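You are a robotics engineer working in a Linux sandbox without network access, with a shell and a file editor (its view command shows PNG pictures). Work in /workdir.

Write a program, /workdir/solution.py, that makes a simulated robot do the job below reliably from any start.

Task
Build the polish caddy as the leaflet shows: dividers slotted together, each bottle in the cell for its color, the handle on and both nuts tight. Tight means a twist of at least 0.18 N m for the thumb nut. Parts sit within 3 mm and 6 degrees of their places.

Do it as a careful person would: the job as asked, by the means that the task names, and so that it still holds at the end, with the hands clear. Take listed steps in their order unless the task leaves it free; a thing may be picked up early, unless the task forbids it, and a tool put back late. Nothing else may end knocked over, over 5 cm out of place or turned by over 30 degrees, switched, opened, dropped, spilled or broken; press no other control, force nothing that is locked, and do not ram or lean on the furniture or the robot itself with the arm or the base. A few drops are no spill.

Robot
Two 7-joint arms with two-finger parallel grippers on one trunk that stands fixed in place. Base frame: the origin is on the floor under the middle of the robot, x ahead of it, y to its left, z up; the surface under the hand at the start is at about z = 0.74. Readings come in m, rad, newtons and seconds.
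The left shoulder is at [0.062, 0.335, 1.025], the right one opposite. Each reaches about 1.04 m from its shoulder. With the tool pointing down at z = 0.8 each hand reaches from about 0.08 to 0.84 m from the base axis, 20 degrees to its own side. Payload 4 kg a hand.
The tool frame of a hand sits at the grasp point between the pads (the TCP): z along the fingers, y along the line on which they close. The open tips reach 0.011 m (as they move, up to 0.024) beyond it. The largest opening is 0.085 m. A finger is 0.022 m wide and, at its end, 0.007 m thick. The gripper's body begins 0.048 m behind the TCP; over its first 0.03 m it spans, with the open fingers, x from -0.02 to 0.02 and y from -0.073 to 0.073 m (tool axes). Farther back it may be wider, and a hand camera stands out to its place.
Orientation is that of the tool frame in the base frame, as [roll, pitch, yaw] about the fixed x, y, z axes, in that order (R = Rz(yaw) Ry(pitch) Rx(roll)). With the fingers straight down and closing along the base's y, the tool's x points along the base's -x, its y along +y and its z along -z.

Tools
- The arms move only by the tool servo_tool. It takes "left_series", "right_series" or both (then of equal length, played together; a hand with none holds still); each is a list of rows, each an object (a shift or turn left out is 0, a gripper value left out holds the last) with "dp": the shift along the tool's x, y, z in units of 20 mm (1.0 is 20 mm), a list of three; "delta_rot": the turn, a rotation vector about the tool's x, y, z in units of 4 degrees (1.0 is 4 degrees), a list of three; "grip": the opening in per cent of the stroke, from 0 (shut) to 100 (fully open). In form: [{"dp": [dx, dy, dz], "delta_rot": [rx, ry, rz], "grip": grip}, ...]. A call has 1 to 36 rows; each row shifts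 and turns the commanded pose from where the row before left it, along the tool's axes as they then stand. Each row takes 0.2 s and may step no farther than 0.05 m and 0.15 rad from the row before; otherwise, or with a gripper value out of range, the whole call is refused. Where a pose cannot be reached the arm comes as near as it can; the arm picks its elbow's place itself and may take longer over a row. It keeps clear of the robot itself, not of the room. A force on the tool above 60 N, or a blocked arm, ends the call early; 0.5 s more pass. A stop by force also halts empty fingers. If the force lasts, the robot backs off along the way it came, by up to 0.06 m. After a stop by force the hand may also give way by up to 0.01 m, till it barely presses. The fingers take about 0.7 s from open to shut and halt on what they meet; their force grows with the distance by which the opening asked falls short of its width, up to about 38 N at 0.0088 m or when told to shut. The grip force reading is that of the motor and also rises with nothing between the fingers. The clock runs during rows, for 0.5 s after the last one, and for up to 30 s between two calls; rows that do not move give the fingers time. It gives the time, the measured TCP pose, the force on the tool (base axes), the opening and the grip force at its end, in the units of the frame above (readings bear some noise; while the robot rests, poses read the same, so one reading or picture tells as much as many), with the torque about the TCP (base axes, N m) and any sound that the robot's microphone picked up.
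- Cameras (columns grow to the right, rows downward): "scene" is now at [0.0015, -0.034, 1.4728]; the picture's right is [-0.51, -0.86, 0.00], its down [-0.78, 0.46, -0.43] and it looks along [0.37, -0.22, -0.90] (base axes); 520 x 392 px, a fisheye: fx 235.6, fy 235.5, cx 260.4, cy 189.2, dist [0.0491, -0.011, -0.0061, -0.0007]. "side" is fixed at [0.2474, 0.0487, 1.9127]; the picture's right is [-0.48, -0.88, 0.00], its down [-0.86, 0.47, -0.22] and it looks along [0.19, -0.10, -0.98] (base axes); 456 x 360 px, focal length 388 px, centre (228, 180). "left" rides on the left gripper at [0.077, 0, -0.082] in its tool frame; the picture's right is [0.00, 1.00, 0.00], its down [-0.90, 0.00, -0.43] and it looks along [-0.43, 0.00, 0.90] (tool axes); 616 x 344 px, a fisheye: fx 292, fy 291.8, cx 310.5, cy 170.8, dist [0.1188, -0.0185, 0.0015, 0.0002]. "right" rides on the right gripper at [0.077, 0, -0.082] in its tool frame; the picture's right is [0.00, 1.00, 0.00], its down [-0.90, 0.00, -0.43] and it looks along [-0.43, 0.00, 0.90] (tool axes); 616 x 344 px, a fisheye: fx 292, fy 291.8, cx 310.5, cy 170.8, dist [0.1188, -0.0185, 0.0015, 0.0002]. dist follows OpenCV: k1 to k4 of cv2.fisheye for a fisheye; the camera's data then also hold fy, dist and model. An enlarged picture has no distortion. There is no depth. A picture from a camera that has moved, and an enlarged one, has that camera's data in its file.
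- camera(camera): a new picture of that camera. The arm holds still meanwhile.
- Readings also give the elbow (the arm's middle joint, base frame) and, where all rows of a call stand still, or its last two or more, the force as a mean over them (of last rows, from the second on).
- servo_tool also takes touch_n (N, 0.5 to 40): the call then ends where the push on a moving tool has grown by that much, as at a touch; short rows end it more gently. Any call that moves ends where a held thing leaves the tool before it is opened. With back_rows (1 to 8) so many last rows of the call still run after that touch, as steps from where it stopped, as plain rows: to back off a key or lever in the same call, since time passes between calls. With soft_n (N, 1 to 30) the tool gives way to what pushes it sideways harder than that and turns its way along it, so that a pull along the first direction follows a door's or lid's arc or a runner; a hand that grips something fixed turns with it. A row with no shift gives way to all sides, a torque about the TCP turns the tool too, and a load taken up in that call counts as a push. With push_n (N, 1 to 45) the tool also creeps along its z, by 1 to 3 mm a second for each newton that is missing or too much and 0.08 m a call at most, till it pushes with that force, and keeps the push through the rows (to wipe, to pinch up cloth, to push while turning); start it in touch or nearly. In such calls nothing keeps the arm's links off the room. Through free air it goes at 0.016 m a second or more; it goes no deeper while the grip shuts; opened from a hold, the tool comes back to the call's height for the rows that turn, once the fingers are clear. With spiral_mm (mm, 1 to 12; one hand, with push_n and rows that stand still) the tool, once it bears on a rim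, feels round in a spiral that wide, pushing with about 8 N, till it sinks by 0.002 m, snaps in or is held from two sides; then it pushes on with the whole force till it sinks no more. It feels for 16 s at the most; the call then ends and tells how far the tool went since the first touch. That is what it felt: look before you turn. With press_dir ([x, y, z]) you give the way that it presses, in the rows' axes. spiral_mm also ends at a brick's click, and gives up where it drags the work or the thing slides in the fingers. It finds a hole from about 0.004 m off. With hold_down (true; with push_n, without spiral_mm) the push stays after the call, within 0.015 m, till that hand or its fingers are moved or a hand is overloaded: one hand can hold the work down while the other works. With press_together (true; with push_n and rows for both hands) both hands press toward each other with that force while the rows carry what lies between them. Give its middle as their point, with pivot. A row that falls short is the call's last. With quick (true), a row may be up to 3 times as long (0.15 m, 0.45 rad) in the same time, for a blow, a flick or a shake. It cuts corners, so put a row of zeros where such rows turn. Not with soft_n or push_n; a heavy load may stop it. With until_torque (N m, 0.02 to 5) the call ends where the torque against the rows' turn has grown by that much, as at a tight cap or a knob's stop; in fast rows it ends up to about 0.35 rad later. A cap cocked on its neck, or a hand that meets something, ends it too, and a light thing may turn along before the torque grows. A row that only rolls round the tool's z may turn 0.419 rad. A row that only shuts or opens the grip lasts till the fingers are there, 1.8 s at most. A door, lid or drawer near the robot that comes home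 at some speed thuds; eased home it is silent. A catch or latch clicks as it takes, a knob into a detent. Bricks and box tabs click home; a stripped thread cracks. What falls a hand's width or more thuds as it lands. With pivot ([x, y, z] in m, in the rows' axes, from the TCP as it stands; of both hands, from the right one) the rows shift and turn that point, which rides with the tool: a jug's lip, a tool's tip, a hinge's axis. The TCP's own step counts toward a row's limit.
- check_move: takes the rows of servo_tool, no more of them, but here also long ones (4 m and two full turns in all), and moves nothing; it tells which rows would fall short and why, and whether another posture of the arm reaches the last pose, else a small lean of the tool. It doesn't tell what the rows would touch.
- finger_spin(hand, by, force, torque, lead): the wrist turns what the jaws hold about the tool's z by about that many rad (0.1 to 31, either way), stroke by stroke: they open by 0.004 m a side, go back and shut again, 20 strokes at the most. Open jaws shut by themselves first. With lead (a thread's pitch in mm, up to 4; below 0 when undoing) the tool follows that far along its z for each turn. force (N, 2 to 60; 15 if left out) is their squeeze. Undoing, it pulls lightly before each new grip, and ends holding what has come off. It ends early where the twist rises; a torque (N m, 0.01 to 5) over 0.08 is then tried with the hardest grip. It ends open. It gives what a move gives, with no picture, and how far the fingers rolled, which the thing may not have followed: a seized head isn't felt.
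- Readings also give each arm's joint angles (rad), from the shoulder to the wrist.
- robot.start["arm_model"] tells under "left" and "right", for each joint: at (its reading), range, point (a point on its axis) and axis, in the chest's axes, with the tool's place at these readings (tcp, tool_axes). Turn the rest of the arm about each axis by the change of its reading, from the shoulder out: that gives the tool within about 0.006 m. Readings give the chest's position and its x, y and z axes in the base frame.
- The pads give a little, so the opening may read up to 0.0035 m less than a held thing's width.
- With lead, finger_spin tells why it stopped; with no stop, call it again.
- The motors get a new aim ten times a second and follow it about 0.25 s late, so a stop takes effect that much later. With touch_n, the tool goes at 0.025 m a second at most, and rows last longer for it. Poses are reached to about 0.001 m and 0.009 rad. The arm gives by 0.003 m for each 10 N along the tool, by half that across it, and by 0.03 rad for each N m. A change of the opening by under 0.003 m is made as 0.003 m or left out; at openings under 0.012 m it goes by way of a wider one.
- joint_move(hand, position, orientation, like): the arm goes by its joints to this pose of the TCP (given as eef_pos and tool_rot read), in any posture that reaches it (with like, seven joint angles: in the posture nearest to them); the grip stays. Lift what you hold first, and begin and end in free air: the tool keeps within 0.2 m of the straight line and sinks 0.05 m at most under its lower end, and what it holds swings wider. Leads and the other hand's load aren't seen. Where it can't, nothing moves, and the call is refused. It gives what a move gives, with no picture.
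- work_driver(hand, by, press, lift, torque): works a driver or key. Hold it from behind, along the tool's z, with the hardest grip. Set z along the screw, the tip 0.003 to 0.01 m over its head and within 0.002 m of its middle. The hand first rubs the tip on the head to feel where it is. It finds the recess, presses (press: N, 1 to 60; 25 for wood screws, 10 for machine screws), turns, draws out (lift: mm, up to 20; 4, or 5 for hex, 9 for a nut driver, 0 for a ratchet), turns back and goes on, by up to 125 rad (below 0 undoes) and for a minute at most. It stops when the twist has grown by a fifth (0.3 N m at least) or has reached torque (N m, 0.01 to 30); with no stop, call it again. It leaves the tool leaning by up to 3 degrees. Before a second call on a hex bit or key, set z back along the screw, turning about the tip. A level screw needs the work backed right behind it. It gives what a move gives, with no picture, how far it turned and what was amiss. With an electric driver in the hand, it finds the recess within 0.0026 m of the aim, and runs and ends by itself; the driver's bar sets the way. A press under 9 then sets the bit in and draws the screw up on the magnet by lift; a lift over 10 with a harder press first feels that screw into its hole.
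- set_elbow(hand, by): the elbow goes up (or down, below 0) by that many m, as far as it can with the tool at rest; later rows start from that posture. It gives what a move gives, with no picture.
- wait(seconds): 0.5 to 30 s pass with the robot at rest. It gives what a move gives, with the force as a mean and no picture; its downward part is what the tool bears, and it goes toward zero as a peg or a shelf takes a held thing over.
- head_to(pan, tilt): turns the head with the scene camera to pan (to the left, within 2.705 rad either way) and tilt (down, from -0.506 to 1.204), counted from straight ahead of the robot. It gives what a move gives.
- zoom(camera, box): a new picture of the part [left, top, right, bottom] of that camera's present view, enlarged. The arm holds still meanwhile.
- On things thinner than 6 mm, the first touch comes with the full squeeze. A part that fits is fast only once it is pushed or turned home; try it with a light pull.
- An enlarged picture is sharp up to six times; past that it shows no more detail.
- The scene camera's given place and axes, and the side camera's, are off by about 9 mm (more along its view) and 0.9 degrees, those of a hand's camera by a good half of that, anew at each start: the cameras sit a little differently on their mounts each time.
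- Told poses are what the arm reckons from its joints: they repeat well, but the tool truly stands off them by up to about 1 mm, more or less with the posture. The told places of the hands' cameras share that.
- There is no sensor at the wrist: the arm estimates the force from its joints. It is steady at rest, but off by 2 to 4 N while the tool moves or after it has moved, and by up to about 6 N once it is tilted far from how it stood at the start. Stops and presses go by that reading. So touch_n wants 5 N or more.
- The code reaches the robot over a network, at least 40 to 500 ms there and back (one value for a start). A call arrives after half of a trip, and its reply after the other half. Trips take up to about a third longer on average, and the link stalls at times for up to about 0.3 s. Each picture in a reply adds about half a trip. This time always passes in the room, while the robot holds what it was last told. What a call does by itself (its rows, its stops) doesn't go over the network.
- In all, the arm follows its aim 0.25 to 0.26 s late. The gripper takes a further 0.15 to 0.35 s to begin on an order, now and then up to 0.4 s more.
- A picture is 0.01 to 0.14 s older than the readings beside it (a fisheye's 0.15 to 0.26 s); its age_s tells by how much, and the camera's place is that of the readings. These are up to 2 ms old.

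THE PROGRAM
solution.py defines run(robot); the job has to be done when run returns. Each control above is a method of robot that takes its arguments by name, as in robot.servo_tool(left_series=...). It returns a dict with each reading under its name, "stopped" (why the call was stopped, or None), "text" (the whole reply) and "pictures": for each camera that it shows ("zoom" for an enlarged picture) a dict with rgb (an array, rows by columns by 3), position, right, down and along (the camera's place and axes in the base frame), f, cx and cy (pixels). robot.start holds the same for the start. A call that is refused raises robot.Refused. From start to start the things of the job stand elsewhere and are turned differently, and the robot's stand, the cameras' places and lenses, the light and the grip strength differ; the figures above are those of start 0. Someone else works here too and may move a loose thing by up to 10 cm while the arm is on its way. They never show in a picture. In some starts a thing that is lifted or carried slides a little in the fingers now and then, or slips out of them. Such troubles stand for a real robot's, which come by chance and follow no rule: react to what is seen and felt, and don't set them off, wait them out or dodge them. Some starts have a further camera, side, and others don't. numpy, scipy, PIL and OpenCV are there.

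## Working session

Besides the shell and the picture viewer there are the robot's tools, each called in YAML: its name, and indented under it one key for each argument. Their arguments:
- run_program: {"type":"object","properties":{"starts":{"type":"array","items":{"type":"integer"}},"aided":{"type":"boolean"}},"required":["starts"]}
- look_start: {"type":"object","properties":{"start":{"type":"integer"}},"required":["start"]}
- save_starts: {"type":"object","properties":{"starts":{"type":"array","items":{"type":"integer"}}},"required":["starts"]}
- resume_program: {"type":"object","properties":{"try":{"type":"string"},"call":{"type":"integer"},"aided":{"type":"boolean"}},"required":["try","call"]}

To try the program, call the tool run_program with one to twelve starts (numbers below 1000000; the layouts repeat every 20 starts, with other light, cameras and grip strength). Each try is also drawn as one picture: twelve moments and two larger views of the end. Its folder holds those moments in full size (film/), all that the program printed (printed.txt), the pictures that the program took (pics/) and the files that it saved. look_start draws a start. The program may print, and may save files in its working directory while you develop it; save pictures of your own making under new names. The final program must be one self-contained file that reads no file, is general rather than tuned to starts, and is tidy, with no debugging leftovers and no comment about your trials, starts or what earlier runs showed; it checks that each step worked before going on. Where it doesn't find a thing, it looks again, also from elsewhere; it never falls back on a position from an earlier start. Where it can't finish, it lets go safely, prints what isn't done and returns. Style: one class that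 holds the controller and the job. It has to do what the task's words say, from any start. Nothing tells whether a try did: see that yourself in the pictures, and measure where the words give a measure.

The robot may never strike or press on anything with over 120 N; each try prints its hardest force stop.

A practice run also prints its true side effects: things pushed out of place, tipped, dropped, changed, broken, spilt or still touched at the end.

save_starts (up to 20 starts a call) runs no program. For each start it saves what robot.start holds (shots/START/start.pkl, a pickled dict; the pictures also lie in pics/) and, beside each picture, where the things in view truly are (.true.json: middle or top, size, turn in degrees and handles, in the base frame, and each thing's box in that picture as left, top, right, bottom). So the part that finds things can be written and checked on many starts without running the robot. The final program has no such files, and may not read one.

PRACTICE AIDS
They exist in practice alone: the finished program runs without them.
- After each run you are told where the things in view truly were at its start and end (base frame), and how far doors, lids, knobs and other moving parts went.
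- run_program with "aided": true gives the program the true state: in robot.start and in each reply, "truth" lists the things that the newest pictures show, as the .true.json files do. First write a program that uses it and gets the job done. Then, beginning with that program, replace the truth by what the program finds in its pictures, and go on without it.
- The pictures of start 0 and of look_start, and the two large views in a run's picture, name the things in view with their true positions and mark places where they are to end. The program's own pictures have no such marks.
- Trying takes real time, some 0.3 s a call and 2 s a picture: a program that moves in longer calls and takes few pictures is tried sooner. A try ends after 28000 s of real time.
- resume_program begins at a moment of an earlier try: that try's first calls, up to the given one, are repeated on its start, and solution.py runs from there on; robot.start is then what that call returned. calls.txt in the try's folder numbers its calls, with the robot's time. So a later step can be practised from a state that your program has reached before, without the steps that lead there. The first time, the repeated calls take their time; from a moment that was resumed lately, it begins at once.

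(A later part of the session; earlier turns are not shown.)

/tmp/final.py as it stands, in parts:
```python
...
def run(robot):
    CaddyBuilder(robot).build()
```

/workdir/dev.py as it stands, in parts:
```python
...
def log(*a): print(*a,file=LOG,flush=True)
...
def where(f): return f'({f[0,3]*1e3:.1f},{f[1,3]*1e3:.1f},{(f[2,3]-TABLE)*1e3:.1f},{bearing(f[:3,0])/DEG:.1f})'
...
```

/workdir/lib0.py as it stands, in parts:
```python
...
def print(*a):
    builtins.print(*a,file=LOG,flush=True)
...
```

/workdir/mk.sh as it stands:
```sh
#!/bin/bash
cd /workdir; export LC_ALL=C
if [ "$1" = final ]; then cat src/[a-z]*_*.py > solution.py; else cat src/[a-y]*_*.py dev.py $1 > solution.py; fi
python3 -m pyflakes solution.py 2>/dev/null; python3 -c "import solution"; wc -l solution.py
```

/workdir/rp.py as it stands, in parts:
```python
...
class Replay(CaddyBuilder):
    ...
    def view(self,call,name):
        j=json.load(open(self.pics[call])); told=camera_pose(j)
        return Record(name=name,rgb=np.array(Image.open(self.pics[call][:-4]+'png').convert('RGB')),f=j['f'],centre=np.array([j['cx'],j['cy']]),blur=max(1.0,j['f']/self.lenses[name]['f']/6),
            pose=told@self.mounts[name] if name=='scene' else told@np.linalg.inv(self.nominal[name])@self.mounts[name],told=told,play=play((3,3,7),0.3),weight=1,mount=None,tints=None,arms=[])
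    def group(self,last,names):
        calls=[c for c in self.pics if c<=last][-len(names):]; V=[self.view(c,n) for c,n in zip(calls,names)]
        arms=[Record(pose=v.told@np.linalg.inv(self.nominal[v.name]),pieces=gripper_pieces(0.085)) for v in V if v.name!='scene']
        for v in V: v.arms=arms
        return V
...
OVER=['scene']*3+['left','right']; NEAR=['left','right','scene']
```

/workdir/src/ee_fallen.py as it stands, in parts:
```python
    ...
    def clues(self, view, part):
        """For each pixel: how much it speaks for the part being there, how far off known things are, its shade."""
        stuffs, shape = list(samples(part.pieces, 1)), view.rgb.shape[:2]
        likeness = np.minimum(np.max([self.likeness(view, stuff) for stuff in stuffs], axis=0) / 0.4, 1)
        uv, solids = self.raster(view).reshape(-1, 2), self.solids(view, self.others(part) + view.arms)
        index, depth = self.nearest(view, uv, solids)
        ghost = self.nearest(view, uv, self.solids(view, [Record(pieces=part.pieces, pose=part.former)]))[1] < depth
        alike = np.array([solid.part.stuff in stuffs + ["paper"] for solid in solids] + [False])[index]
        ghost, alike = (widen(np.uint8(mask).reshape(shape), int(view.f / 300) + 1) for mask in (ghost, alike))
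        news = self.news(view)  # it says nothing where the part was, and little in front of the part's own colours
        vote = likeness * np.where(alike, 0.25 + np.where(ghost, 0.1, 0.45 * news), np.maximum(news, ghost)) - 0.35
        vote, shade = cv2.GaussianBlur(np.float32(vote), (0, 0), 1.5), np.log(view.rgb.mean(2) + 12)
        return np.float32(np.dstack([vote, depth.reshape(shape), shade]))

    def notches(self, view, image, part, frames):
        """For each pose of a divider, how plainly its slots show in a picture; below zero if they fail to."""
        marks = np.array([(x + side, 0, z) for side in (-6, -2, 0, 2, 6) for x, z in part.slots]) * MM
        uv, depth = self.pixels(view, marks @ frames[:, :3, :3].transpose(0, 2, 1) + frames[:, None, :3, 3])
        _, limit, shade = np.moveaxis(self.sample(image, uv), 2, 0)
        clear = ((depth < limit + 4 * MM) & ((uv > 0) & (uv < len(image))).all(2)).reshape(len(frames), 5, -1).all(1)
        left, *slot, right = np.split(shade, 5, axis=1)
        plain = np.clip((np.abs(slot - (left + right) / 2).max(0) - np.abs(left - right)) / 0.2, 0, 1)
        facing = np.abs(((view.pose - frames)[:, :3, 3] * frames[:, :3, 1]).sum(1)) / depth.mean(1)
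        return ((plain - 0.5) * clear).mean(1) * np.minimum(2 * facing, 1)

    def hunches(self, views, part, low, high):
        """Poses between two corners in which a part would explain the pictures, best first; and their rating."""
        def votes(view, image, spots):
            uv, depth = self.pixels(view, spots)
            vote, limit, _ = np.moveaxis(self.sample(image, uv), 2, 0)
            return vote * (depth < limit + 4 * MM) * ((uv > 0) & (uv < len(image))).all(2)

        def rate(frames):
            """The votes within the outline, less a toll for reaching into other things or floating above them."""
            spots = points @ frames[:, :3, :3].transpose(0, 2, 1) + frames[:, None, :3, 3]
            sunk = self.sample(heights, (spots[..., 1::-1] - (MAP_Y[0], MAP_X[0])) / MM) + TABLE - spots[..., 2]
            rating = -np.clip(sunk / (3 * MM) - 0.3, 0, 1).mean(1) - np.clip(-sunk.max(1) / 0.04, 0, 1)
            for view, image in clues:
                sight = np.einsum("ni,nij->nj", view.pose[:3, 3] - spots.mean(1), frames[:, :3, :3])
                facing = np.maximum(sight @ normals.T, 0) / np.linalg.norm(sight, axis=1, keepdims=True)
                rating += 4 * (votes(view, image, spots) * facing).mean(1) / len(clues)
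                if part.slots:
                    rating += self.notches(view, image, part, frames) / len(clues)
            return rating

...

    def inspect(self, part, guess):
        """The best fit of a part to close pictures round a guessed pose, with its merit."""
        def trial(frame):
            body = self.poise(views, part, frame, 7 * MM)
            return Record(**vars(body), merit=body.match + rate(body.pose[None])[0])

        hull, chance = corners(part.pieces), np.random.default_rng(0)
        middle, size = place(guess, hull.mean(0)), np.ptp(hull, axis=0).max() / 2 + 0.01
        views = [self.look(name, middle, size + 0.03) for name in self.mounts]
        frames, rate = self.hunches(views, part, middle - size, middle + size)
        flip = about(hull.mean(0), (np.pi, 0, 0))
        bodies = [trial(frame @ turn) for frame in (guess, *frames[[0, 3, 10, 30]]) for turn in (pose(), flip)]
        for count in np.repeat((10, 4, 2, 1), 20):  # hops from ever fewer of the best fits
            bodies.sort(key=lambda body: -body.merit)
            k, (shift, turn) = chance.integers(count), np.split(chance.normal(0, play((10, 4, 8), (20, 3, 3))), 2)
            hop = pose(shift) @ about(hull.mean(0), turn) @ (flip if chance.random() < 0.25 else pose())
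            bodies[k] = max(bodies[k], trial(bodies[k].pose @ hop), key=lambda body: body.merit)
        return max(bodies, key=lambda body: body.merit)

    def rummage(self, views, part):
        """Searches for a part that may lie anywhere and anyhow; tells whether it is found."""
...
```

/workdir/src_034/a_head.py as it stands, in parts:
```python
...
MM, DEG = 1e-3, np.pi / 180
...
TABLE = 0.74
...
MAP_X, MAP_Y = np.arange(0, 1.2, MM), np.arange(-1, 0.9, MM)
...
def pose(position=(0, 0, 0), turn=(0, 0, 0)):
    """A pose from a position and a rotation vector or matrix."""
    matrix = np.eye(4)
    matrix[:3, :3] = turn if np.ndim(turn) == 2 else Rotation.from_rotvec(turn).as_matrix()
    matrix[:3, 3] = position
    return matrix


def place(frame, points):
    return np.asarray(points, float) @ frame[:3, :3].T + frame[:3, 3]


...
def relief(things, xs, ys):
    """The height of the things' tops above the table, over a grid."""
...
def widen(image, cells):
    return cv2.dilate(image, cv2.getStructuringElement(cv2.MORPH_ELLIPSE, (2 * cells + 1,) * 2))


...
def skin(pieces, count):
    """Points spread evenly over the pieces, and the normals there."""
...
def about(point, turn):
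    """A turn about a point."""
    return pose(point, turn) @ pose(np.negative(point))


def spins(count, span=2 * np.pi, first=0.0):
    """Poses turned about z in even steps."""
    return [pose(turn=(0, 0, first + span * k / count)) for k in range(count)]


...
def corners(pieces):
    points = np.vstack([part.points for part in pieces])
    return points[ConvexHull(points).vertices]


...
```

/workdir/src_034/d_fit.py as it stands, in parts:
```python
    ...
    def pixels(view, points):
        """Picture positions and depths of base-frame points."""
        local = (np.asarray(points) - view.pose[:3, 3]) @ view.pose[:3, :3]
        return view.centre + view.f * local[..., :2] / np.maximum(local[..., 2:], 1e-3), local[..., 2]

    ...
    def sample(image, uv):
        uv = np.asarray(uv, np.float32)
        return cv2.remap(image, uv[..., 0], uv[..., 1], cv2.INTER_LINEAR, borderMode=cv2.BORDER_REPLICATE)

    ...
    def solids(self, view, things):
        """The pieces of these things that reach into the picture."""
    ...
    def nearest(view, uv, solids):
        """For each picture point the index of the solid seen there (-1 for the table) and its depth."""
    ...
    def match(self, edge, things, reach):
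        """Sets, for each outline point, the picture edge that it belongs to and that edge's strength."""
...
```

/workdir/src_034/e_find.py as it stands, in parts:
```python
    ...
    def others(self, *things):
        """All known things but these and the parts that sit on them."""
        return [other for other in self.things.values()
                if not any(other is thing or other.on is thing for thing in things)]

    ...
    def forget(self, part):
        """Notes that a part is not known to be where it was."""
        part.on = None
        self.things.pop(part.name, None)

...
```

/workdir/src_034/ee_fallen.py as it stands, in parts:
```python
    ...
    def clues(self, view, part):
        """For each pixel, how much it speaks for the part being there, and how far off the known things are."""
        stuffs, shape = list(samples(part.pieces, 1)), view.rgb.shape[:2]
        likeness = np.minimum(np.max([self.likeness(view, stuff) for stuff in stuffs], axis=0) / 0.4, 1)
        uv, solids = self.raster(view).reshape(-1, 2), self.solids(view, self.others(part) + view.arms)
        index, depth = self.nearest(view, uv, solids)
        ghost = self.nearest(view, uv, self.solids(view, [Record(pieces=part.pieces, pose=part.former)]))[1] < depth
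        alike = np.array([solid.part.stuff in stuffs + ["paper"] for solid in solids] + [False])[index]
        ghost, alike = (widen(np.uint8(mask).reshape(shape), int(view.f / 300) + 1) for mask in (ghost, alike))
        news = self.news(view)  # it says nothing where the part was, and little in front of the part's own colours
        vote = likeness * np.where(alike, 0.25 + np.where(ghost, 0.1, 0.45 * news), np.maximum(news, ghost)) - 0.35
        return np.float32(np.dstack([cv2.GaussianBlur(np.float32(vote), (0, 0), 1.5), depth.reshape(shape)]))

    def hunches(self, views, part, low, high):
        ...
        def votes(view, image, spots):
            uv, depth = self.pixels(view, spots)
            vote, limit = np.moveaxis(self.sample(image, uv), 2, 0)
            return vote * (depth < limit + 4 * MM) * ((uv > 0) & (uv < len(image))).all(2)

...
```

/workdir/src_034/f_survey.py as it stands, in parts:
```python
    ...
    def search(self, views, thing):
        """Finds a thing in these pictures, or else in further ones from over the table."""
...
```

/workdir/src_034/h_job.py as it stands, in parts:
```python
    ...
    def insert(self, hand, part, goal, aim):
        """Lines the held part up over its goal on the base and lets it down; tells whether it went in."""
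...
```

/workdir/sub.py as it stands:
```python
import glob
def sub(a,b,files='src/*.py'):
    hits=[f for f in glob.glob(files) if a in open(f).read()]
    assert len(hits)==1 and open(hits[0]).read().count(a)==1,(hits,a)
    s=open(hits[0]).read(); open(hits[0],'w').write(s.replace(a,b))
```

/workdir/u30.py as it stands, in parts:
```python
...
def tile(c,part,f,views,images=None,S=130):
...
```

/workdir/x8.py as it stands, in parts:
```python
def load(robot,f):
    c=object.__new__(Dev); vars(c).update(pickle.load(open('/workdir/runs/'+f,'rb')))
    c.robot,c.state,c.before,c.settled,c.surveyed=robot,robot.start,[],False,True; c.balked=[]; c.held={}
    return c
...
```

View /tmp/m.jpg

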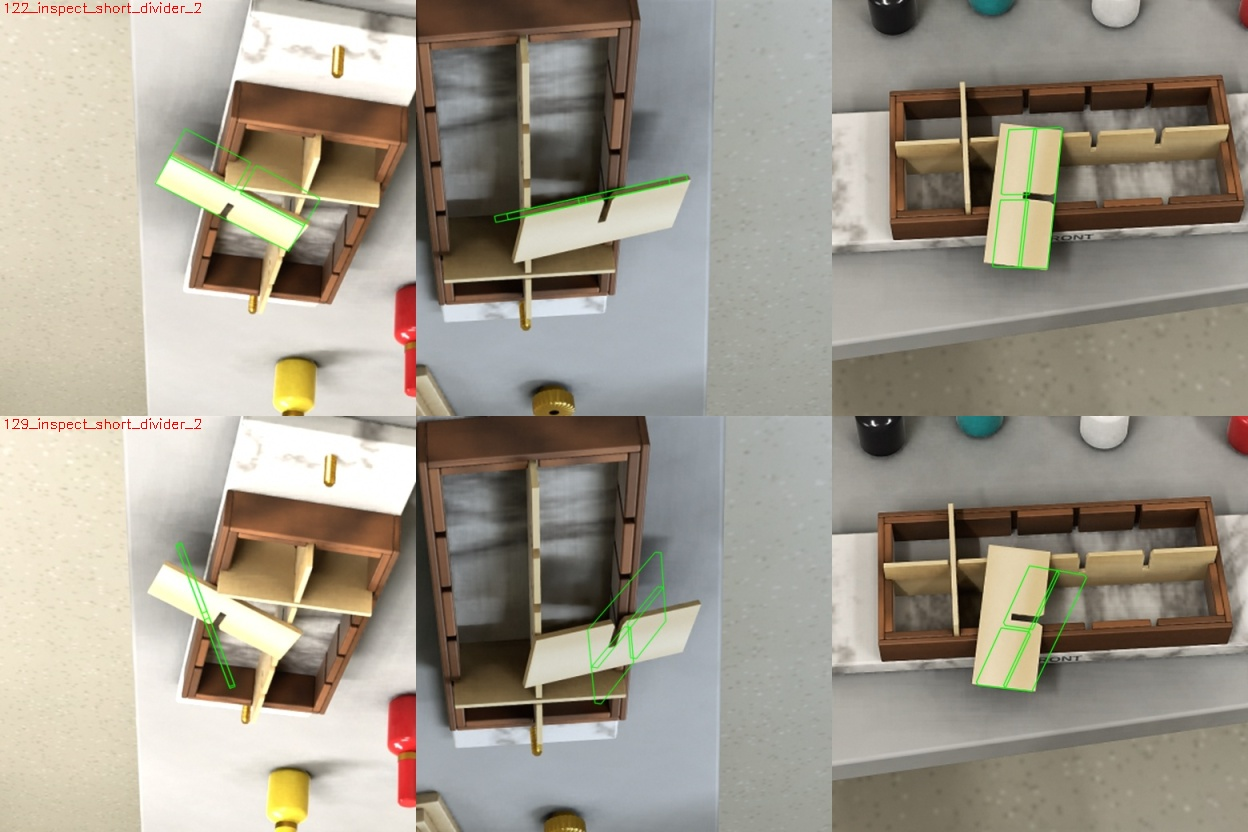

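```bash
cd /workdir; export OMP_NUM_THREADS=1; cat > rp2.py <<'EOF'
# replay of rummage events of unaided runs; scenery from the next saved state
from rp import *
from multiprocessing import Pool
def events(run):
    out=[]; first={}; ins=[]; st=sorted(int(re.findall(r'\d+',f)[-1]) for f in glob.glob(f'runs/{run}/state_*.pkl'))
    for l in open(f'runs/{run}/log.txt'):
        if m:=re.match(r'PLAN #(\d+) t\d+ (.*?) at',l): first.setdefault(m[2],int(m[1]))
        if m:=re.match(r'\s+\[(\d+)\] #(\d+) inspect .*match (\S+) merit (\S+)',l): ins.append((int(m[2]),int(m[1]),float(m[3]),float(m[4])))
        if m:=re.match(r'  rummage (.*?) (True|False) \((.*?)\) tilt (\d+)',l):
            nxt=[s for s in st if s>=ins[-1][0]] or st[-1:]
            if m[1] in first: out.append(Record(run=run,name=m[1],ok=m[2]=='True',at=np.array(m[3].split(','),float),tilt=int(m[4]),before=first[m[1]],ins=ins,state=nxt[0]))
            ins=[]
    return out
def setup(e):
    c=Replay(e.run,0); S=pickle.load(open(f'runs/{e.run}/state_{e.state}.pkl','rb'))
    for t in [c.base,c.rack,c.strip]+c.parts:
        if t.name in S['things']: t.pose=S['things'][t.name].pose
    for p,o in zip(c.parts,S['parts']):
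        p.former=o.former; p.offset=o.offset; p.on=o.on and {'base':c.base,'rack':c.rack}.get(o.on.name,c.strip)
    part=next(p for p in c.parts if p.name==e.name); c.forget(part); c.before=c.group(e.before,OVER)
    c.near=[c.group(i[0],NEAR) for i in e.ins]; c.over=c.group(e.ins[0][0]-3,OVER)
    def look(name,middle,margin):
        def off(V): return sum(np.abs(c.pixels(v,middle)[0]/len(v.rgb)-.5).max() for v in V)
        return next(v for v in min(c.near,key=off) if v.name==name)
    c.look=look; return c,part
def one(e):
    c,part=setup(e); t=time.time(); seen=[]; ins=c.inspect; c.inspect=lambda *a: (seen.append(ins(*a)),seen[-1])[1]
    ok=c.rummage(c.over,part); b=max(seen,key=lambda b:b.merit); f=b.pose; mid=place(f,corners(part.pieces).mean(0))
    print(f'{e.run[1:3]}.{e.run[9:]} #{e.ins[-1][0]} {e.name[:5]} was {e.ok} {e.at} t{e.tilt} {max(i[2] for i in e.ins):.2f} | {ok} {(f[:3,3]*1e3-(0,0,740)).round()} t{np.degrees(np.arccos(f[2,2])):.0f}',' '.join(f'{b.match:.2f}/{b.merit:.2f}' for b in seen),f'{time.time()-t:.0f}s',flush=True)
    ims=[]
    for n in NEAR:
        v=c.look(n,mid,0); im=np.ascontiguousarray(v.rgb[:,:,::-1])
        for p in part.pieces: cv2.polylines(im,[np.round(cv2.convexHull(np.float32(c.pixels(v,place(f,p.points))[0]))).astype(np.int32)],True,(0,255,0),1,cv2.LINE_AA)
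        ims.append(cv2.resize(im,(300,300),interpolation=cv2.INTER_AREA))
    cv2.imwrite(f'/tmp/rp_{e.run[9:]}_{e.ins[-1][0]}.jpg',np.hstack(ims))
def pick(specs):
    out=[]
    for s in specs:
        r,n,call=s.split('.'); out+=[e for e in events(f'0{r}_start{n}') if e.ins[-1][0]==int(call)]
    return out
if __name__=='__main__':
    with Pool(2) as p: p.map(one,pick(sys.argv[1:]),1)
EOF
python3 - <<'EOF'
import sys; sys.path.insert(0,'/workdir')
from sub import sub
sub('''        likeness = np.minimum(np.max([self.likeness(view, stuff) for stuff in stuffs], axis=0) / 0.4, 1)
''','''        likeness = np.minimum(np.max([self.likeness(view, stuff) for stuff in stuffs], axis=0) / 0.4, 1)
        likeness = np.maximum(likeness, self.likeness(view, "marble") * ("wood" in stuffs))  # in glare
''')
EOF
./mk.sh; time python3 rp2.py 34.57.905 34.57.944 34.57.311 34.57.336 34.57.361 34.57.386 34.53.307 34.58.331 34.54.200 34.56.172 34.53.252 34.59.257
```

```text
1757 solution.py
34.57 #905 short was False [395.4 -95.5 133.3  -5.4] t20 0.55 | True [365. -94.  42.] t87 0.24/0.81 0.68/1.40 0.28/0.88 44s
34.57 #944 short was False [512.2 289.6   1.5 -83.8] t42 0.49 | True [365. -94.  42.] t87 0.62/1.30 0.25/0.87 0.29/0.88 45s
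34.57 #336 short was True [598.2 199.3  17.6 -82.7] t90 0.67 | False [539. 174.  36.] t81 0.23/0.88 0.32/0.99 0.28/0.97 41s
34.57 #311 short was True [561.3 194.4  17.2  98.9] t81 0.89 | False [537. 194.  35.] t80 0.24/0.92 0.33/0.98 0.32/0.98 42s
34.57 #361 short was True [563.  194.9  14.3 -82.2] t80 0.74 | False [541. 233.  26.] t94 0.25/0.94 0.35/0.97 0.30/0.98 42s
34.57 #386 short was True [563.8 189.    9.4  96.4] t0 0.82 | False [541. 171.  34.] t81 0.29/0.88 0.32/0.99 0.35/1.03 42s
34.53 #307 short was True [489.5 190.8  44.9  77.7] t170 0.82 | True [491. 197.   8.] t10 0.82/1.33 0.25/1.01 0.31/1.05 41s
34.58 #331 short was True [ 525.6 -138.    53.6  177.8] t90 0.81 | True [ 524. -176.   54.] t90 0.85/1.67 0.25/0.87 0.30/0.93 41s
34.54 #200 short was True [406.4 222.7   9.1  85.4] t67 0.80 | True [372. 228.  26.] t113 0.71/1.40 0.69/1.31 0.46/1.18 39s
34.56 #172 short was True [626.  183.5   9.2  89.1] t69 0.90 | True [589. 181.  23.] t107 0.30/0.81 0.26/0.80 0.75/1.29 40s
34.53 #252 short was True [ 530.2  250.4   20.  -107.8] t89 0.85 | True [530. 250.  20.] t90 0.47/1.16 0.87/1.61 0.81/1.55 42s
34.59 #257 short was True [431.7 132.1  46.7 -75.2] t180 0.86 | False [456. 130.  23.] t95 0.31/0.97 0.31/1.01 0.36/1.05 40s
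real	4m12.526s
user	8m19.394s
sys	0m1.193s
```

```bash
cd /workdir; export OMP_NUM_THREADS=1; python3 - <<'EOF'
import sys,re; sys.path.insert(0,'/workdir')
from sub import sub
s=open('src/ee_fallen.py').read(); a=s.index('    def notches('); b=s.index('    def hunches(')
s=s[:a]+s[b:]; open('src/ee_fallen.py','w').write(s)
sub('''        vote, shade = cv2.GaussianBlur(np.float32(vote), (0, 0), 1.5), np.log(view.rgb.mean(2) + 12)
        return np.float32(np.dstack([vote, depth.reshape(shape), shade]))''','''        return np.float32(np.dstack([cv2.GaussianBlur(np.float32(vote), (0, 0), 1.5), depth.reshape(shape)]))''')
sub('''"""For each pixel: how much it speaks for the part being there, how far off known things are, its shade."""''','''"""For each pixel, how much it speaks for the part being there, and how far off the known things are."""''')
sub('''vote, limit, _ = np.moveaxis(self.sample(image, uv), 2, 0)''','''vote, limit = np.moveaxis(self.sample(image, uv), 2, 0)''')
sub('''                if part.slots:
                    rating += self.notches(view, image, part, frames) / len(clues)
''','')
sub('''    def inspect(self, part, guess):''','''    def notches(self, view, part, frame):
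        """How plainly a picture shows the slots of a divider that lies so; below zero where it fails to."""
        marks = np.array([[(x + side, 0, z) for x, z in part.slots] for side in (-6, -2, 0, 2, 6)]) * MM
        uv, depth = self.pixels(view, place(frame, marks))
        limit = self.nearest(view, uv.reshape(-1, 2), self.solids(view, self.others(part) + view.arms))[1]
        clear = ((depth < limit.reshape(5, -1) + 4 * MM) & ((uv > 0) & (uv < len(view.rgb))).all(2)).all(0)
        left, *slot, right = np.log(self.sample(view.rgb, uv).mean(2) + 12)
        plain = np.clip((np.abs(slot - (left + right) / 2).max(0) - np.abs(left - right)) / 0.2, 0, 1)
        return np.mean((plain - 0.5) * clear) * min(2 * abs((view.pose - frame)[:3, 3] @ frame[:3, 1]) / depth.mean(), 1)

    def inspect(self, part, guess):''')
sub('''            return Record(**vars(body), merit=body.match + rate(body.pose[None])[0])''','''            slots = np.mean([self.notches(view, part, body.pose) for view in views]) if part.slots else 0
            return Record(**vars(body), merit=body.match * (1 + slots) + rate(body.pose[None])[0])''')
EOF
./mk.sh; time python3 rp2.py 34.57.905 34.57.944 34.57.311 34.57.336 34.57.361 34.57.386 34.53.307 34.58.331 34.54.200 34.56.172 34.53.252 34.59.257;  python3 mos.py /tmp/m.jpg 2 0.85 /tmp/rp_57_{311,336,361,386,905}.jpg /tmp/rp_59_257.jpg
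```

```text
1754 solution.py
34.57 #944 short was False [512.2 289.6   1.5 -83.8] t42 0.49 | True [365. -94.  42.] t87 0.63/1.14 0.00/0.00 0.56/0.51 34s
34.57 #905 short was False [395.4 -95.5 133.3  -5.4] t20 0.55 | True [365. -94.  42.] t87 0.68/1.25 0.21/0.43 0.48/0.52 39s
34.57 #311 short was True [561.3 194.4  17.2  98.9] t81 0.89 | True [561. 193.  20.] t89 0.66/0.66 0.61/0.68 0.62/0.71 40s
34.57 #336 short was True [598.2 199.3  17.6 -82.7] t90 0.67 | True [607. 216.  19.] t109 0.56/0.55 0.67/0.69 0.47/0.64 41s
34.57 #361 short was True [563.  194.9  14.3 -82.2] t80 0.74 | True [600. 197.  18.] t108 0.48/0.56 0.61/0.67 0.52/0.64 38s
34.57 #386 short was True [563.8 189.    9.4  96.4] t0 0.82 | True [608. 224.  14.] t44 0.45/0.48 0.78/0.72 0.59/0.58 38s
34.53 #307 short was True [489.5 190.8  44.9  77.7] t170 0.82 | True [491. 196.   7.] t10 0.50/0.88 0.55/0.67 0.83/1.33 38s
34.58 #331 short was True [ 525.6 -138.    53.6  177.8] t90 0.81 | True [ 524. -176.   54.] t90 0.85/1.60 0.20/0.45 0.55/0.50 40s
34.54 #200 short was True [406.4 222.7   9.1  85.4] t67 0.80 | True [372. 228.  25.] t113 0.82/1.42 0.51/0.63 0.38/0.66 38s
34.56 #172 short was True [626.  183.5   9.2  89.1] t69 0.90 | False [583. 165.  30.] t100 0.38/0.54 0.60/0.54 0.38/0.57 38s
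34.53 #252 short was True [ 530.2  250.4   20.  -107.8] t89 0.85 | True [532. 249.  20.] t90 0.76/1.38 0.77/1.41 0.71/1.32 40s
34.59 #257 short was True [431.7 132.1  46.7 -75.2] t180 0.86 | False [457. 127.  24.] t100 0.31/0.53 0.32/0.69 0.28/0.56 40s
real	3m57.983s
user	7m43.375s
sys	0m1.185s
```

View /tmp/m.jpg

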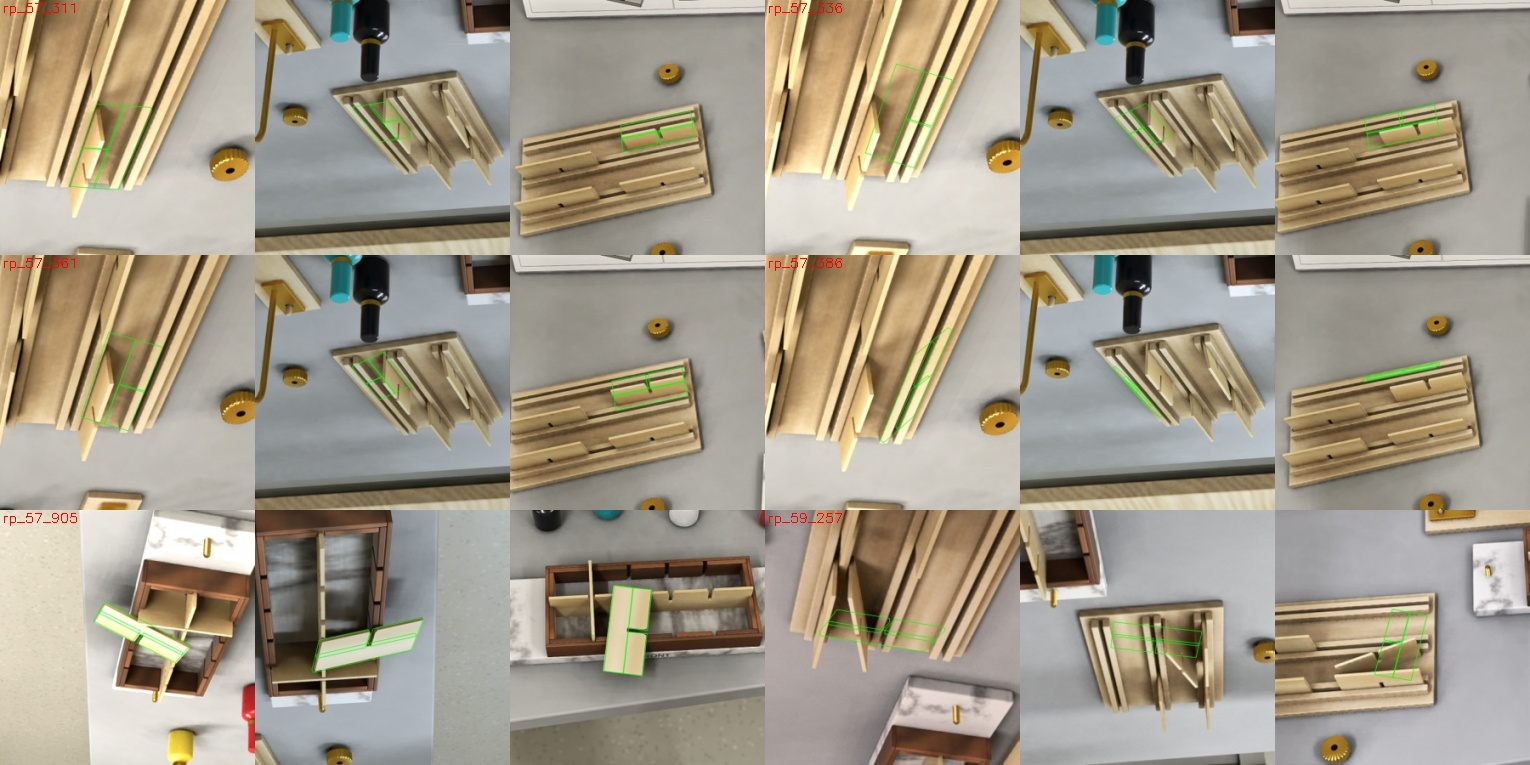

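```bash
cd /workdir; export OMP_NUM_THREADS=1; grep -h -B3 "rummage.*True" runs/034_start*/log.txt runs/030_start*/log.txt | python3 -c "
import sys,re,collections
R=collections.defaultdict(list); m=[]
for l in sys.stdin:
    if x:=re.search(r'match (\S+) merit (\S+)',l): m.append((float(x[2]),float(x[1])))
    if x:=re.match(r'  rummage .*?(divider|bottle|handle|nut)',l): R[x[1]].append(max(m)); m=[]
for k,v in R.items(): print(k,' '.join(f'{a:.2f}/{b:.2f}' for a,b in sorted(v)[:22]),len(v))
"; cat > /tmp/t.py <<'EOF'
import sys; sys.path.insert(0,'/workdir')
from rp2 import *
def f(a):
    spec,truth=a
    e=pick([spec])[0]; c,part=setup(e); S=pickle.load(open(f'runs/{e.run}/state_{e.state}.pkl','rb')); T=S['things'][part.name].pose
    hull=corners(part.pieces); mid=place(T,hull.mean(0)); size=np.ptp(hull,axis=0).max()/2+.01
    V=[c.look(n,mid,0) for n in NEAR]; frames,rate=c.hunches(V,part,mid-size,mid+size)
    d=lambda F:min(np.linalg.norm(place(F@s@fl,hull)-place(T,hull),axis=1).max() for s in spins(2) for fl in (pose(),about(hull.mean(0),(np.pi,0,0))))
    D=np.array([d(F) for F in frames])*1e3
    print(spec,'true rate',rate(T[None]).round(2),'top',rate(frames[[0,10,30,100,300]]).round(2),'near:',[(int(i),int(D[i])) for i in np.argsort(D)[:8]])
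    ims=[cv2.resize(np.uint8(np.clip((c.clues(v,part)[...,0]+.35)*255,0,255)),(300,300)) for v in V]+[cv2.resize(v.rgb[...,1],(300,300)) for v in V[::2]]
    return np.hstack(ims)
with Pool(2) as p: cv2.imwrite('/tmp/m.jpg',np.vstack(p.map(f,[(s,0) for s in '34.59.257 34.56.172 34.57.386 34.53.307'.split()])))
EOF
python3 /tmp/t.py
```

```text
divider 0.61/0.63 0.61/0.64 0.62/0.51 0.62/0.62 0.68/0.50 0.70/0.54 0.70/0.90 0.71/0.54 0.71/0.70 0.72/0.60 0.73/0.93 0.74/0.60 0.77/0.82 0.85/0.67 0.87/0.70 0.89/0.90 0.90/0.66 0.91/0.64 0.91/0.96 0.95/0.82 0.96/0.85 1.00/0.89 117
bottle 0.99/0.67 1.01/0.80 1.02/0.64 1.02/0.71 1.06/0.61 1.07/0.68 1.07/0.73 1.07/0.83 1.13/0.73 1.13/0.80 1.14/0.74 1.15/0.73 1.17/0.64 1.17/0.81 1.17/0.84 1.18/0.88 1.24/0.79 1.26/0.87 1.30/0.83 1.32/0.91 1.35/0.86 1.36/0.92 23
handle 0.64/0.62 0.69/0.63 0.70/0.59 0.72/0.63 0.81/0.71 0.83/0.65 1.03/0.82 1.04/0.84 1.06/0.82 1.08/0.82 1.08/0.84 1.09/0.79 1.09/0.84 1.10/0.80 1.10/0.83 1.11/0.84 1.11/0.84 1.12/0.78 1.12/0.83 1.12/0.84 1.13/0.80 1.13/0.81 41
nut 0.86/0.51 0.91/0.75 0.98/0.69 0.99/0.70 1.09/0.80 1.17/0.81 1.18/0.85 1.19/0.79 1.23/0.87 1.23/0.89 1.24/0.79 1.30/0.88 1.36/0.82 1.38/0.84 1.38/0.91 1.41/0.90 1.41/0.91 1.42/0.92 1.43/0.93 1.47/0.92 1.48/0.92 1.49/0.94 26
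34.59.257 true rate [0.2] top [0.25 0.24 0.22 0.19 0.12] near: [(128, 12), (43, 14), (40, 16), (60, 17), (57, 17), (134, 18), (45, 20), (118, 20)]
34.57.386 true rate [-1.] top [-0.95 -0.96 -0.97 -0.97 -0.99] near: [(391, 42), (375, 50), (260, 51), (361, 54), (322, 55), (383, 56), (269, 57), (338, 58)]
34.56.172 true rate [0.09] top [0.15 0.13 0.12 0.08 0.02] near: [(63, 7), (51, 13), (57, 13), (97, 14), (38, 14), (50, 15), (42, 16), (77, 17)]
34.53.307 true rate [0.27] top [0.36 0.34 0.32 0.29 0.18] near: [(44, 8), (25, 8), (31, 8), (107, 10), (59, 11), (4, 11), (12, 11), (65, 11)]
```

View /tmp/m.jpg

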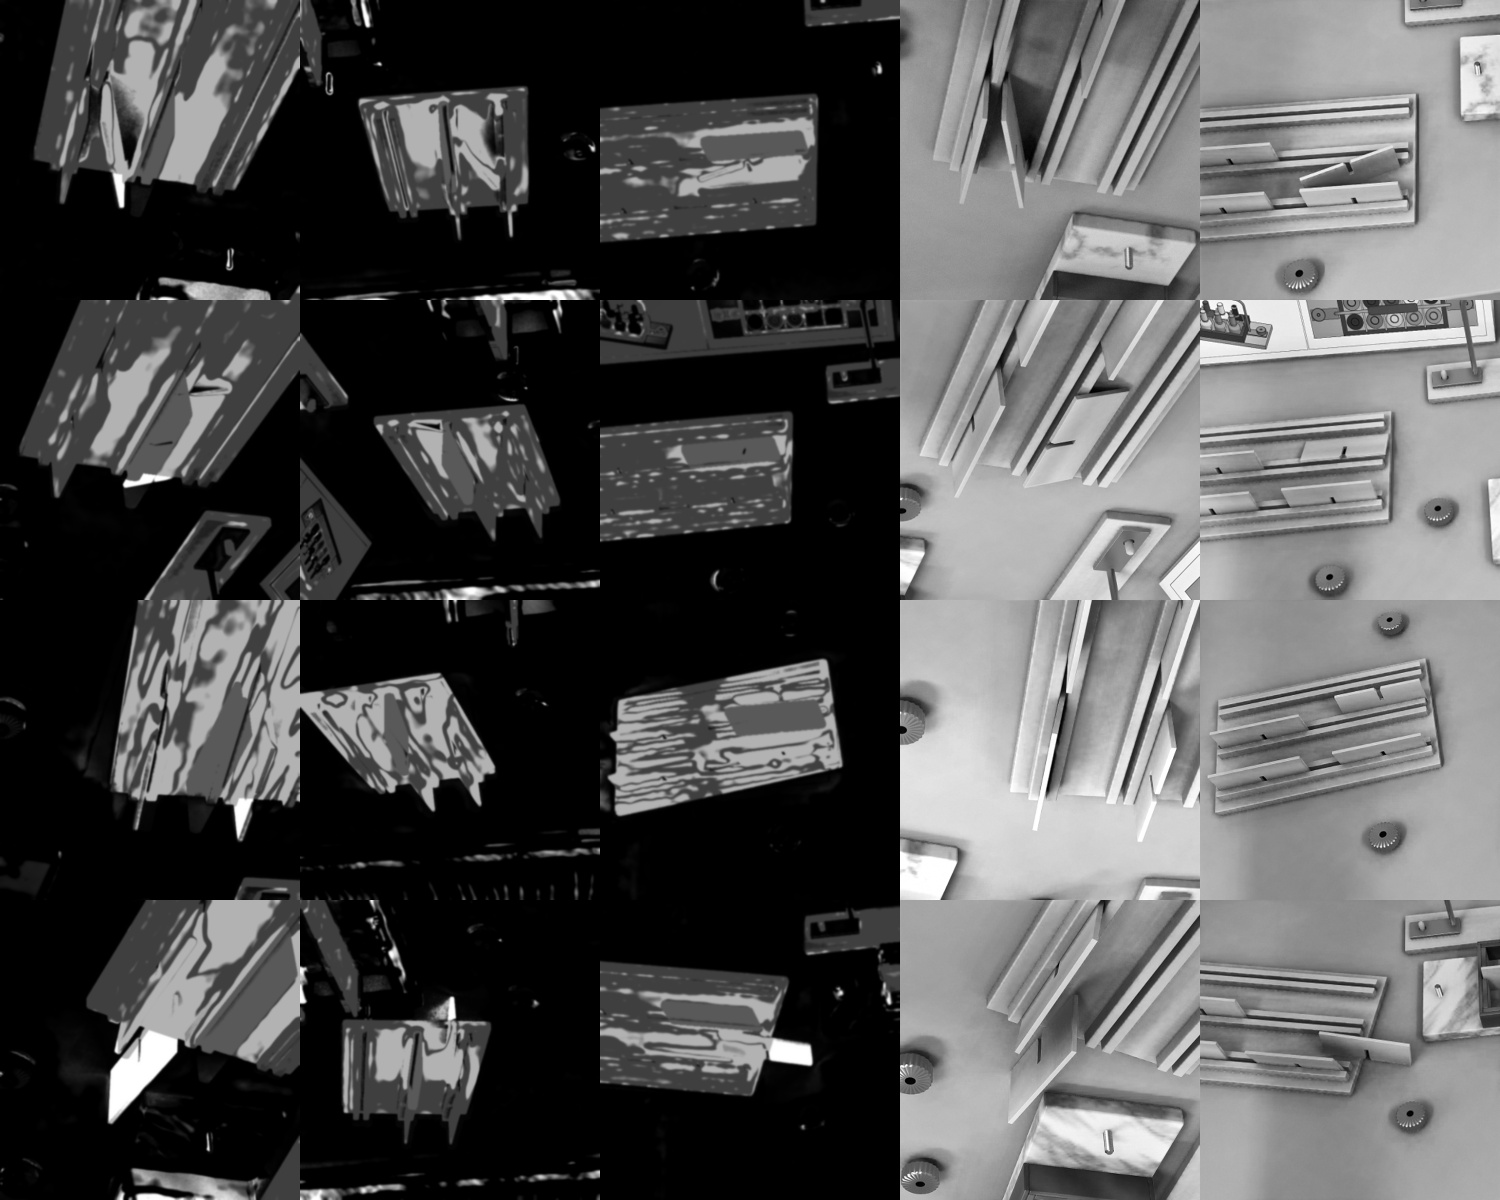

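```bash
cd /workdir; export OMP_NUM_THREADS=1; cat > /tmp/t.py <<'EOF'
import sys; sys.path.insert(0,'/workdir')
from rp2 import *
W,S0,SG,KN,IN=[float(a) for a in sys.argv[1:6]]
def grain(self,view,depth,px):
    shade=cv2.GaussianBlur(np.log(np.float32(view.rgb).mean(2)+12),(0,0),view.blur)
    slope=(np.gradient(shade,axis=1)+1j*np.gradient(shade,axis=0))*view.blur
    g=slope**2/(np.abs(slope)**2+S0**2)
    known=widen(np.uint8(np.abs(cv2.Laplacian(np.float32(depth),-1))*view.f/depth>0.3),int(px)+1)
    h=g*(1-KN*known); 
    return [cv2.GaussianBlur(np.float32(x),(0,0),SG*px) for x in (h.real,h.imag,np.abs(g))]
def hunches(self, views, part, low, high):
        def look(view, image, spots):
            uv, depth = self.pixels(view, spots)
            vote, limit, c, s = np.moveaxis(self.sample(image, uv), 2, 0)
            seen=(depth < limit + 4 * MM) * ((uv > 0) & (uv < len(image))).all(2)
            return vote*seen,(c+1j*s)*seen,uv@(1,1j)
        def rate(frames):
            spots = points @ frames[:, :3, :3].transpose(0, 2, 1) + frames[:, None, :3, 3]
            sunk = self.sample(heights, (spots[..., 1::-1] - (MAP_Y[0], MAP_X[0])) / MM) + TABLE - spots[..., 2]
            rating = -np.clip(sunk / (3 * MM) - 0.3, 0, 1).mean(1) - np.clip(-sunk.max(1) / 0.04, 0, 1)
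            rims = rim @ frames[:, :3, :3].transpose(0, 2, 1) + frames[:, None, :3, 3]
            for view, image in clues:
                sight = np.einsum("ni,nij->nj", view.pose[:3, 3] - spots.mean(1), frames[:, :3, :3])
                facing = np.maximum(sight @ normals.T, 0) / np.linalg.norm(sight, axis=1, keepdims=True)
                rating += 4 * (look(view, image, spots)[0] * facing).mean(1) / len(clues)
                _,g,uv=look(view,image,rims); run=np.roll(uv,1,1)-uv
                rating -= W*(g*run.conj()/run).real.mean(1)/len(clues)
            return rating
        clues=[]; (points, normals) = skin(part.pieces, 160)
        half=np.abs(corners(part.pieces)[:,0]).max(); box=np.array([(-half,0,0),(half,0,0),(half,0,.038),(-half,0,.038)])
        rim=np.vstack([np.linspace(a,b,12,endpoint=False) for a,b in zip(box,np.roll(box,-1,0))])[::-1]
        for view in views:
            im=self.clues(view,part); c,s,m=grain(self,view,im[...,1],view.f*MM/np.median(im[...,1])); im[...,0]-=IN*m
            clues.append((view,np.dstack([im,c,s])))
        self.dbg=clues
        heights = cv2.erode(relief(self.others(part), MAP_X, MAP_Y), np.ones((3, 3)))
        chance, count, middle = np.random.default_rng(0), 400, points.mean(0)
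        scatter = chance.uniform(low, high, (500, 500, 3))
        odds = np.float64(sum(look(view, image, scatter)[0] for view, image in clues)).clip(0).ravel() ** 4 + 1e-12
        frames = np.array([pose(spot, turn) @ pose(-point) for spot, turn, point in zip(
            chance.choice(scatter.reshape(-1, 3), count, p=odds / odds.sum()),
            Rotation.random(count, chance).as_matrix(), chance.choice(points, count))])
        best, nudges = rate(frames), np.tile(np.eye(4), (count, 1, 1))
        size = np.linalg.norm(points - middle, axis=1).max()
        for step in np.geomspace(12 * MM, MM, 150):
            nudges[:, :3, :3] = Rotation.from_rotvec(chance.normal(0, step / size, (count, 3))).as_matrix()
            nudges[:, :3, 3] = middle - nudges[:, :3, :3] @ middle + chance.normal(0, step / 2, (count, 3))
            ratings = rate(frames @ nudges)
            frames, best = np.where((ratings > best)[:, None, None], frames @ nudges, frames), np.maximum(ratings, best)
        return frames[np.argsort(-best)], rate
def f(spec):
    e=pick([spec])[0]; c,part=setup(e); S=pickle.load(open(f'runs/{e.run}/state_{e.state}.pkl','rb')); T=S['things'][part.name].pose
    if spec[3:5]=='57' and 'short' in part.name: T=c.rack.pose@np.linalg.inv(S['rack'].pose)@pose((.5638,.189,.7494),(0,0,96.4*DEG))
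    hull=corners(part.pieces); mid=place(T,hull.mean(0)); size=np.ptp(hull,axis=0).max()/2+.01
    V=[c.look(n,mid,0) for n in NEAR]; t=time.time(); frames,rate=hunches(c,V,part,mid-size+.01,mid+size+.01)
    d=lambda F:min(np.linalg.norm(place(F@s@fl,hull)-place(T,hull),axis=1).max() for s in spins(2) for fl in (pose(),about(hull.mean(0),(np.pi,0,0))))
    D=np.array([d(F) for F in frames])*1e3
    print(spec,'true',rate(T[None]).round(2),'top',rate(frames[[0,10,30,100]]).round(2),'D0-4',D[:5].round(),'n<6',(D<6).sum(),'first',np.argmax(D<8) if (D<8).any() else None,f'{time.time()-t:.0f}s',flush=True)
    return np.hstack([cv2.resize(np.uint8(np.clip(np.hypot(im[...,2],im[...,3])*300,0,255)),(300,300)) for v,im in c.dbg])
with Pool(2) as p: cv2.imwrite('/tmp/m.jpg',np.vstack(p.map(f,'34.59.257 34.56.172 34.57.311 34.53.307 34.54.200 34.53.252 34.57.282 34.59.84 34.59.227 34.58.197'.split(),1)[:4]))
EOF
python3 /tmp/t.py 0 0.012 1.2 0.7 0; echo; python3 /tmp/t.py 2 0.012 1.2 0.7 0.5
```

```text
34.59.257 true [0.2] top [0.25 0.24 0.22 0.19] D0-4 [80. 76. 78. 82. 81.] n<6 0 first 62 4s
34.56.172 true [0.09] top [0.15 0.13 0.11 0.08] D0-4 [67. 65. 76. 60. 73.] n<6 0 first None 4s
34.57.311 true [0.13] top [0.28 0.25 0.24 0.21] D0-4 [48. 51. 47. 45. 50.] n<6 0 first None 4s
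34.53.307 true [0.27] top [0.36 0.35 0.33 0.29] D0-4 [31.  8. 40. 37. 36.] n<6 0 first 1 4s
34.54.200 true [0.23] top [0.28 0.27 0.26 0.24] D0-4 [62. 63. 64. 64. 65.] n<6 0 first 25 4s
34.53.252 true [0.27] top [0.28 0.27 0.26 0.24] D0-4 [ 6.  9.  6.  7. 62.] n<6 3 first 0 4s
34.57.282 true [-0.01] top [0.12 0.11 0.1  0.07] D0-4 [43. 42. 40. 40. 43.] n<6 0 first None 4s
34.59.84 true [0.27] top [0.28 0.24 0.2  0.1 ] D0-4 [ 9. 27. 29. 23. 27.] n<6 0 first None 4s
34.59.227 true [0.22] top [0.28 0.26 0.25 0.22] D0-4 [12. 12. 19. 10. 14.] n<6 1 first 13 4s
34.58.197 true [0.31] top [0.32 0.31 0.29 0.26] D0-4 [ 4.  7. 10.  7.  7.] n<6 6 first 0 4s

34.59.257 true [0.69] top [0.81 0.78 0.72 0.62] D0-4 [59. 54. 90. 58. 56.] n<6 0 first None 4s
34.56.172 true [0.65] top [0.94 0.82 0.75 0.5 ] D0-4 [61. 46. 34. 82. 34.] n<6 3 first 54 4s
34.57.311 true [0.47] top [0.88 0.71 0.66 0.55] D0-4 [ 37.  31.  57.  64. 124.] n<6 0 first None 4s
34.53.307 true [0.87] top [0.99 0.89 0.68 0.53] D0-4 [3. 4. 3. 4. 4.] n<6 11 first 0 4s
34.54.200 true [0.75] top [0.95 0.81 0.74 0.49] D0-4 [4. 3. 4. 4. 4.] n<6 8 first 0 4s
34.53.252 true [0.56] top [0.93 0.86 0.6  0.37] D0-4 [68. 67. 69. 66. 72.] n<6 8 first 33 4s
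34.57.282 true [-0.21] top [0.78 0.74 0.69 0.5 ] D0-4 [28. 19. 20. 25. 27.] n<6 0 first None 4s
34.59.84 true [0.57] top [0.62 0.4  0.28 0.1 ] D0-4 [  3.  53. 171.  54.  47.] n<6 1 first 0 4s
34.59.227 true [0.86] top [0.94 0.8  0.7  0.5 ] D0-4 [4. 7. 5. 4. 4.] n<6 9 first 0 3s
34.58.197 true [0.75] top [0.97 0.75 0.59 0.39] D0-4 [ 73.  73. 143.   2.   3.] n<6 13 first 3 4s
```

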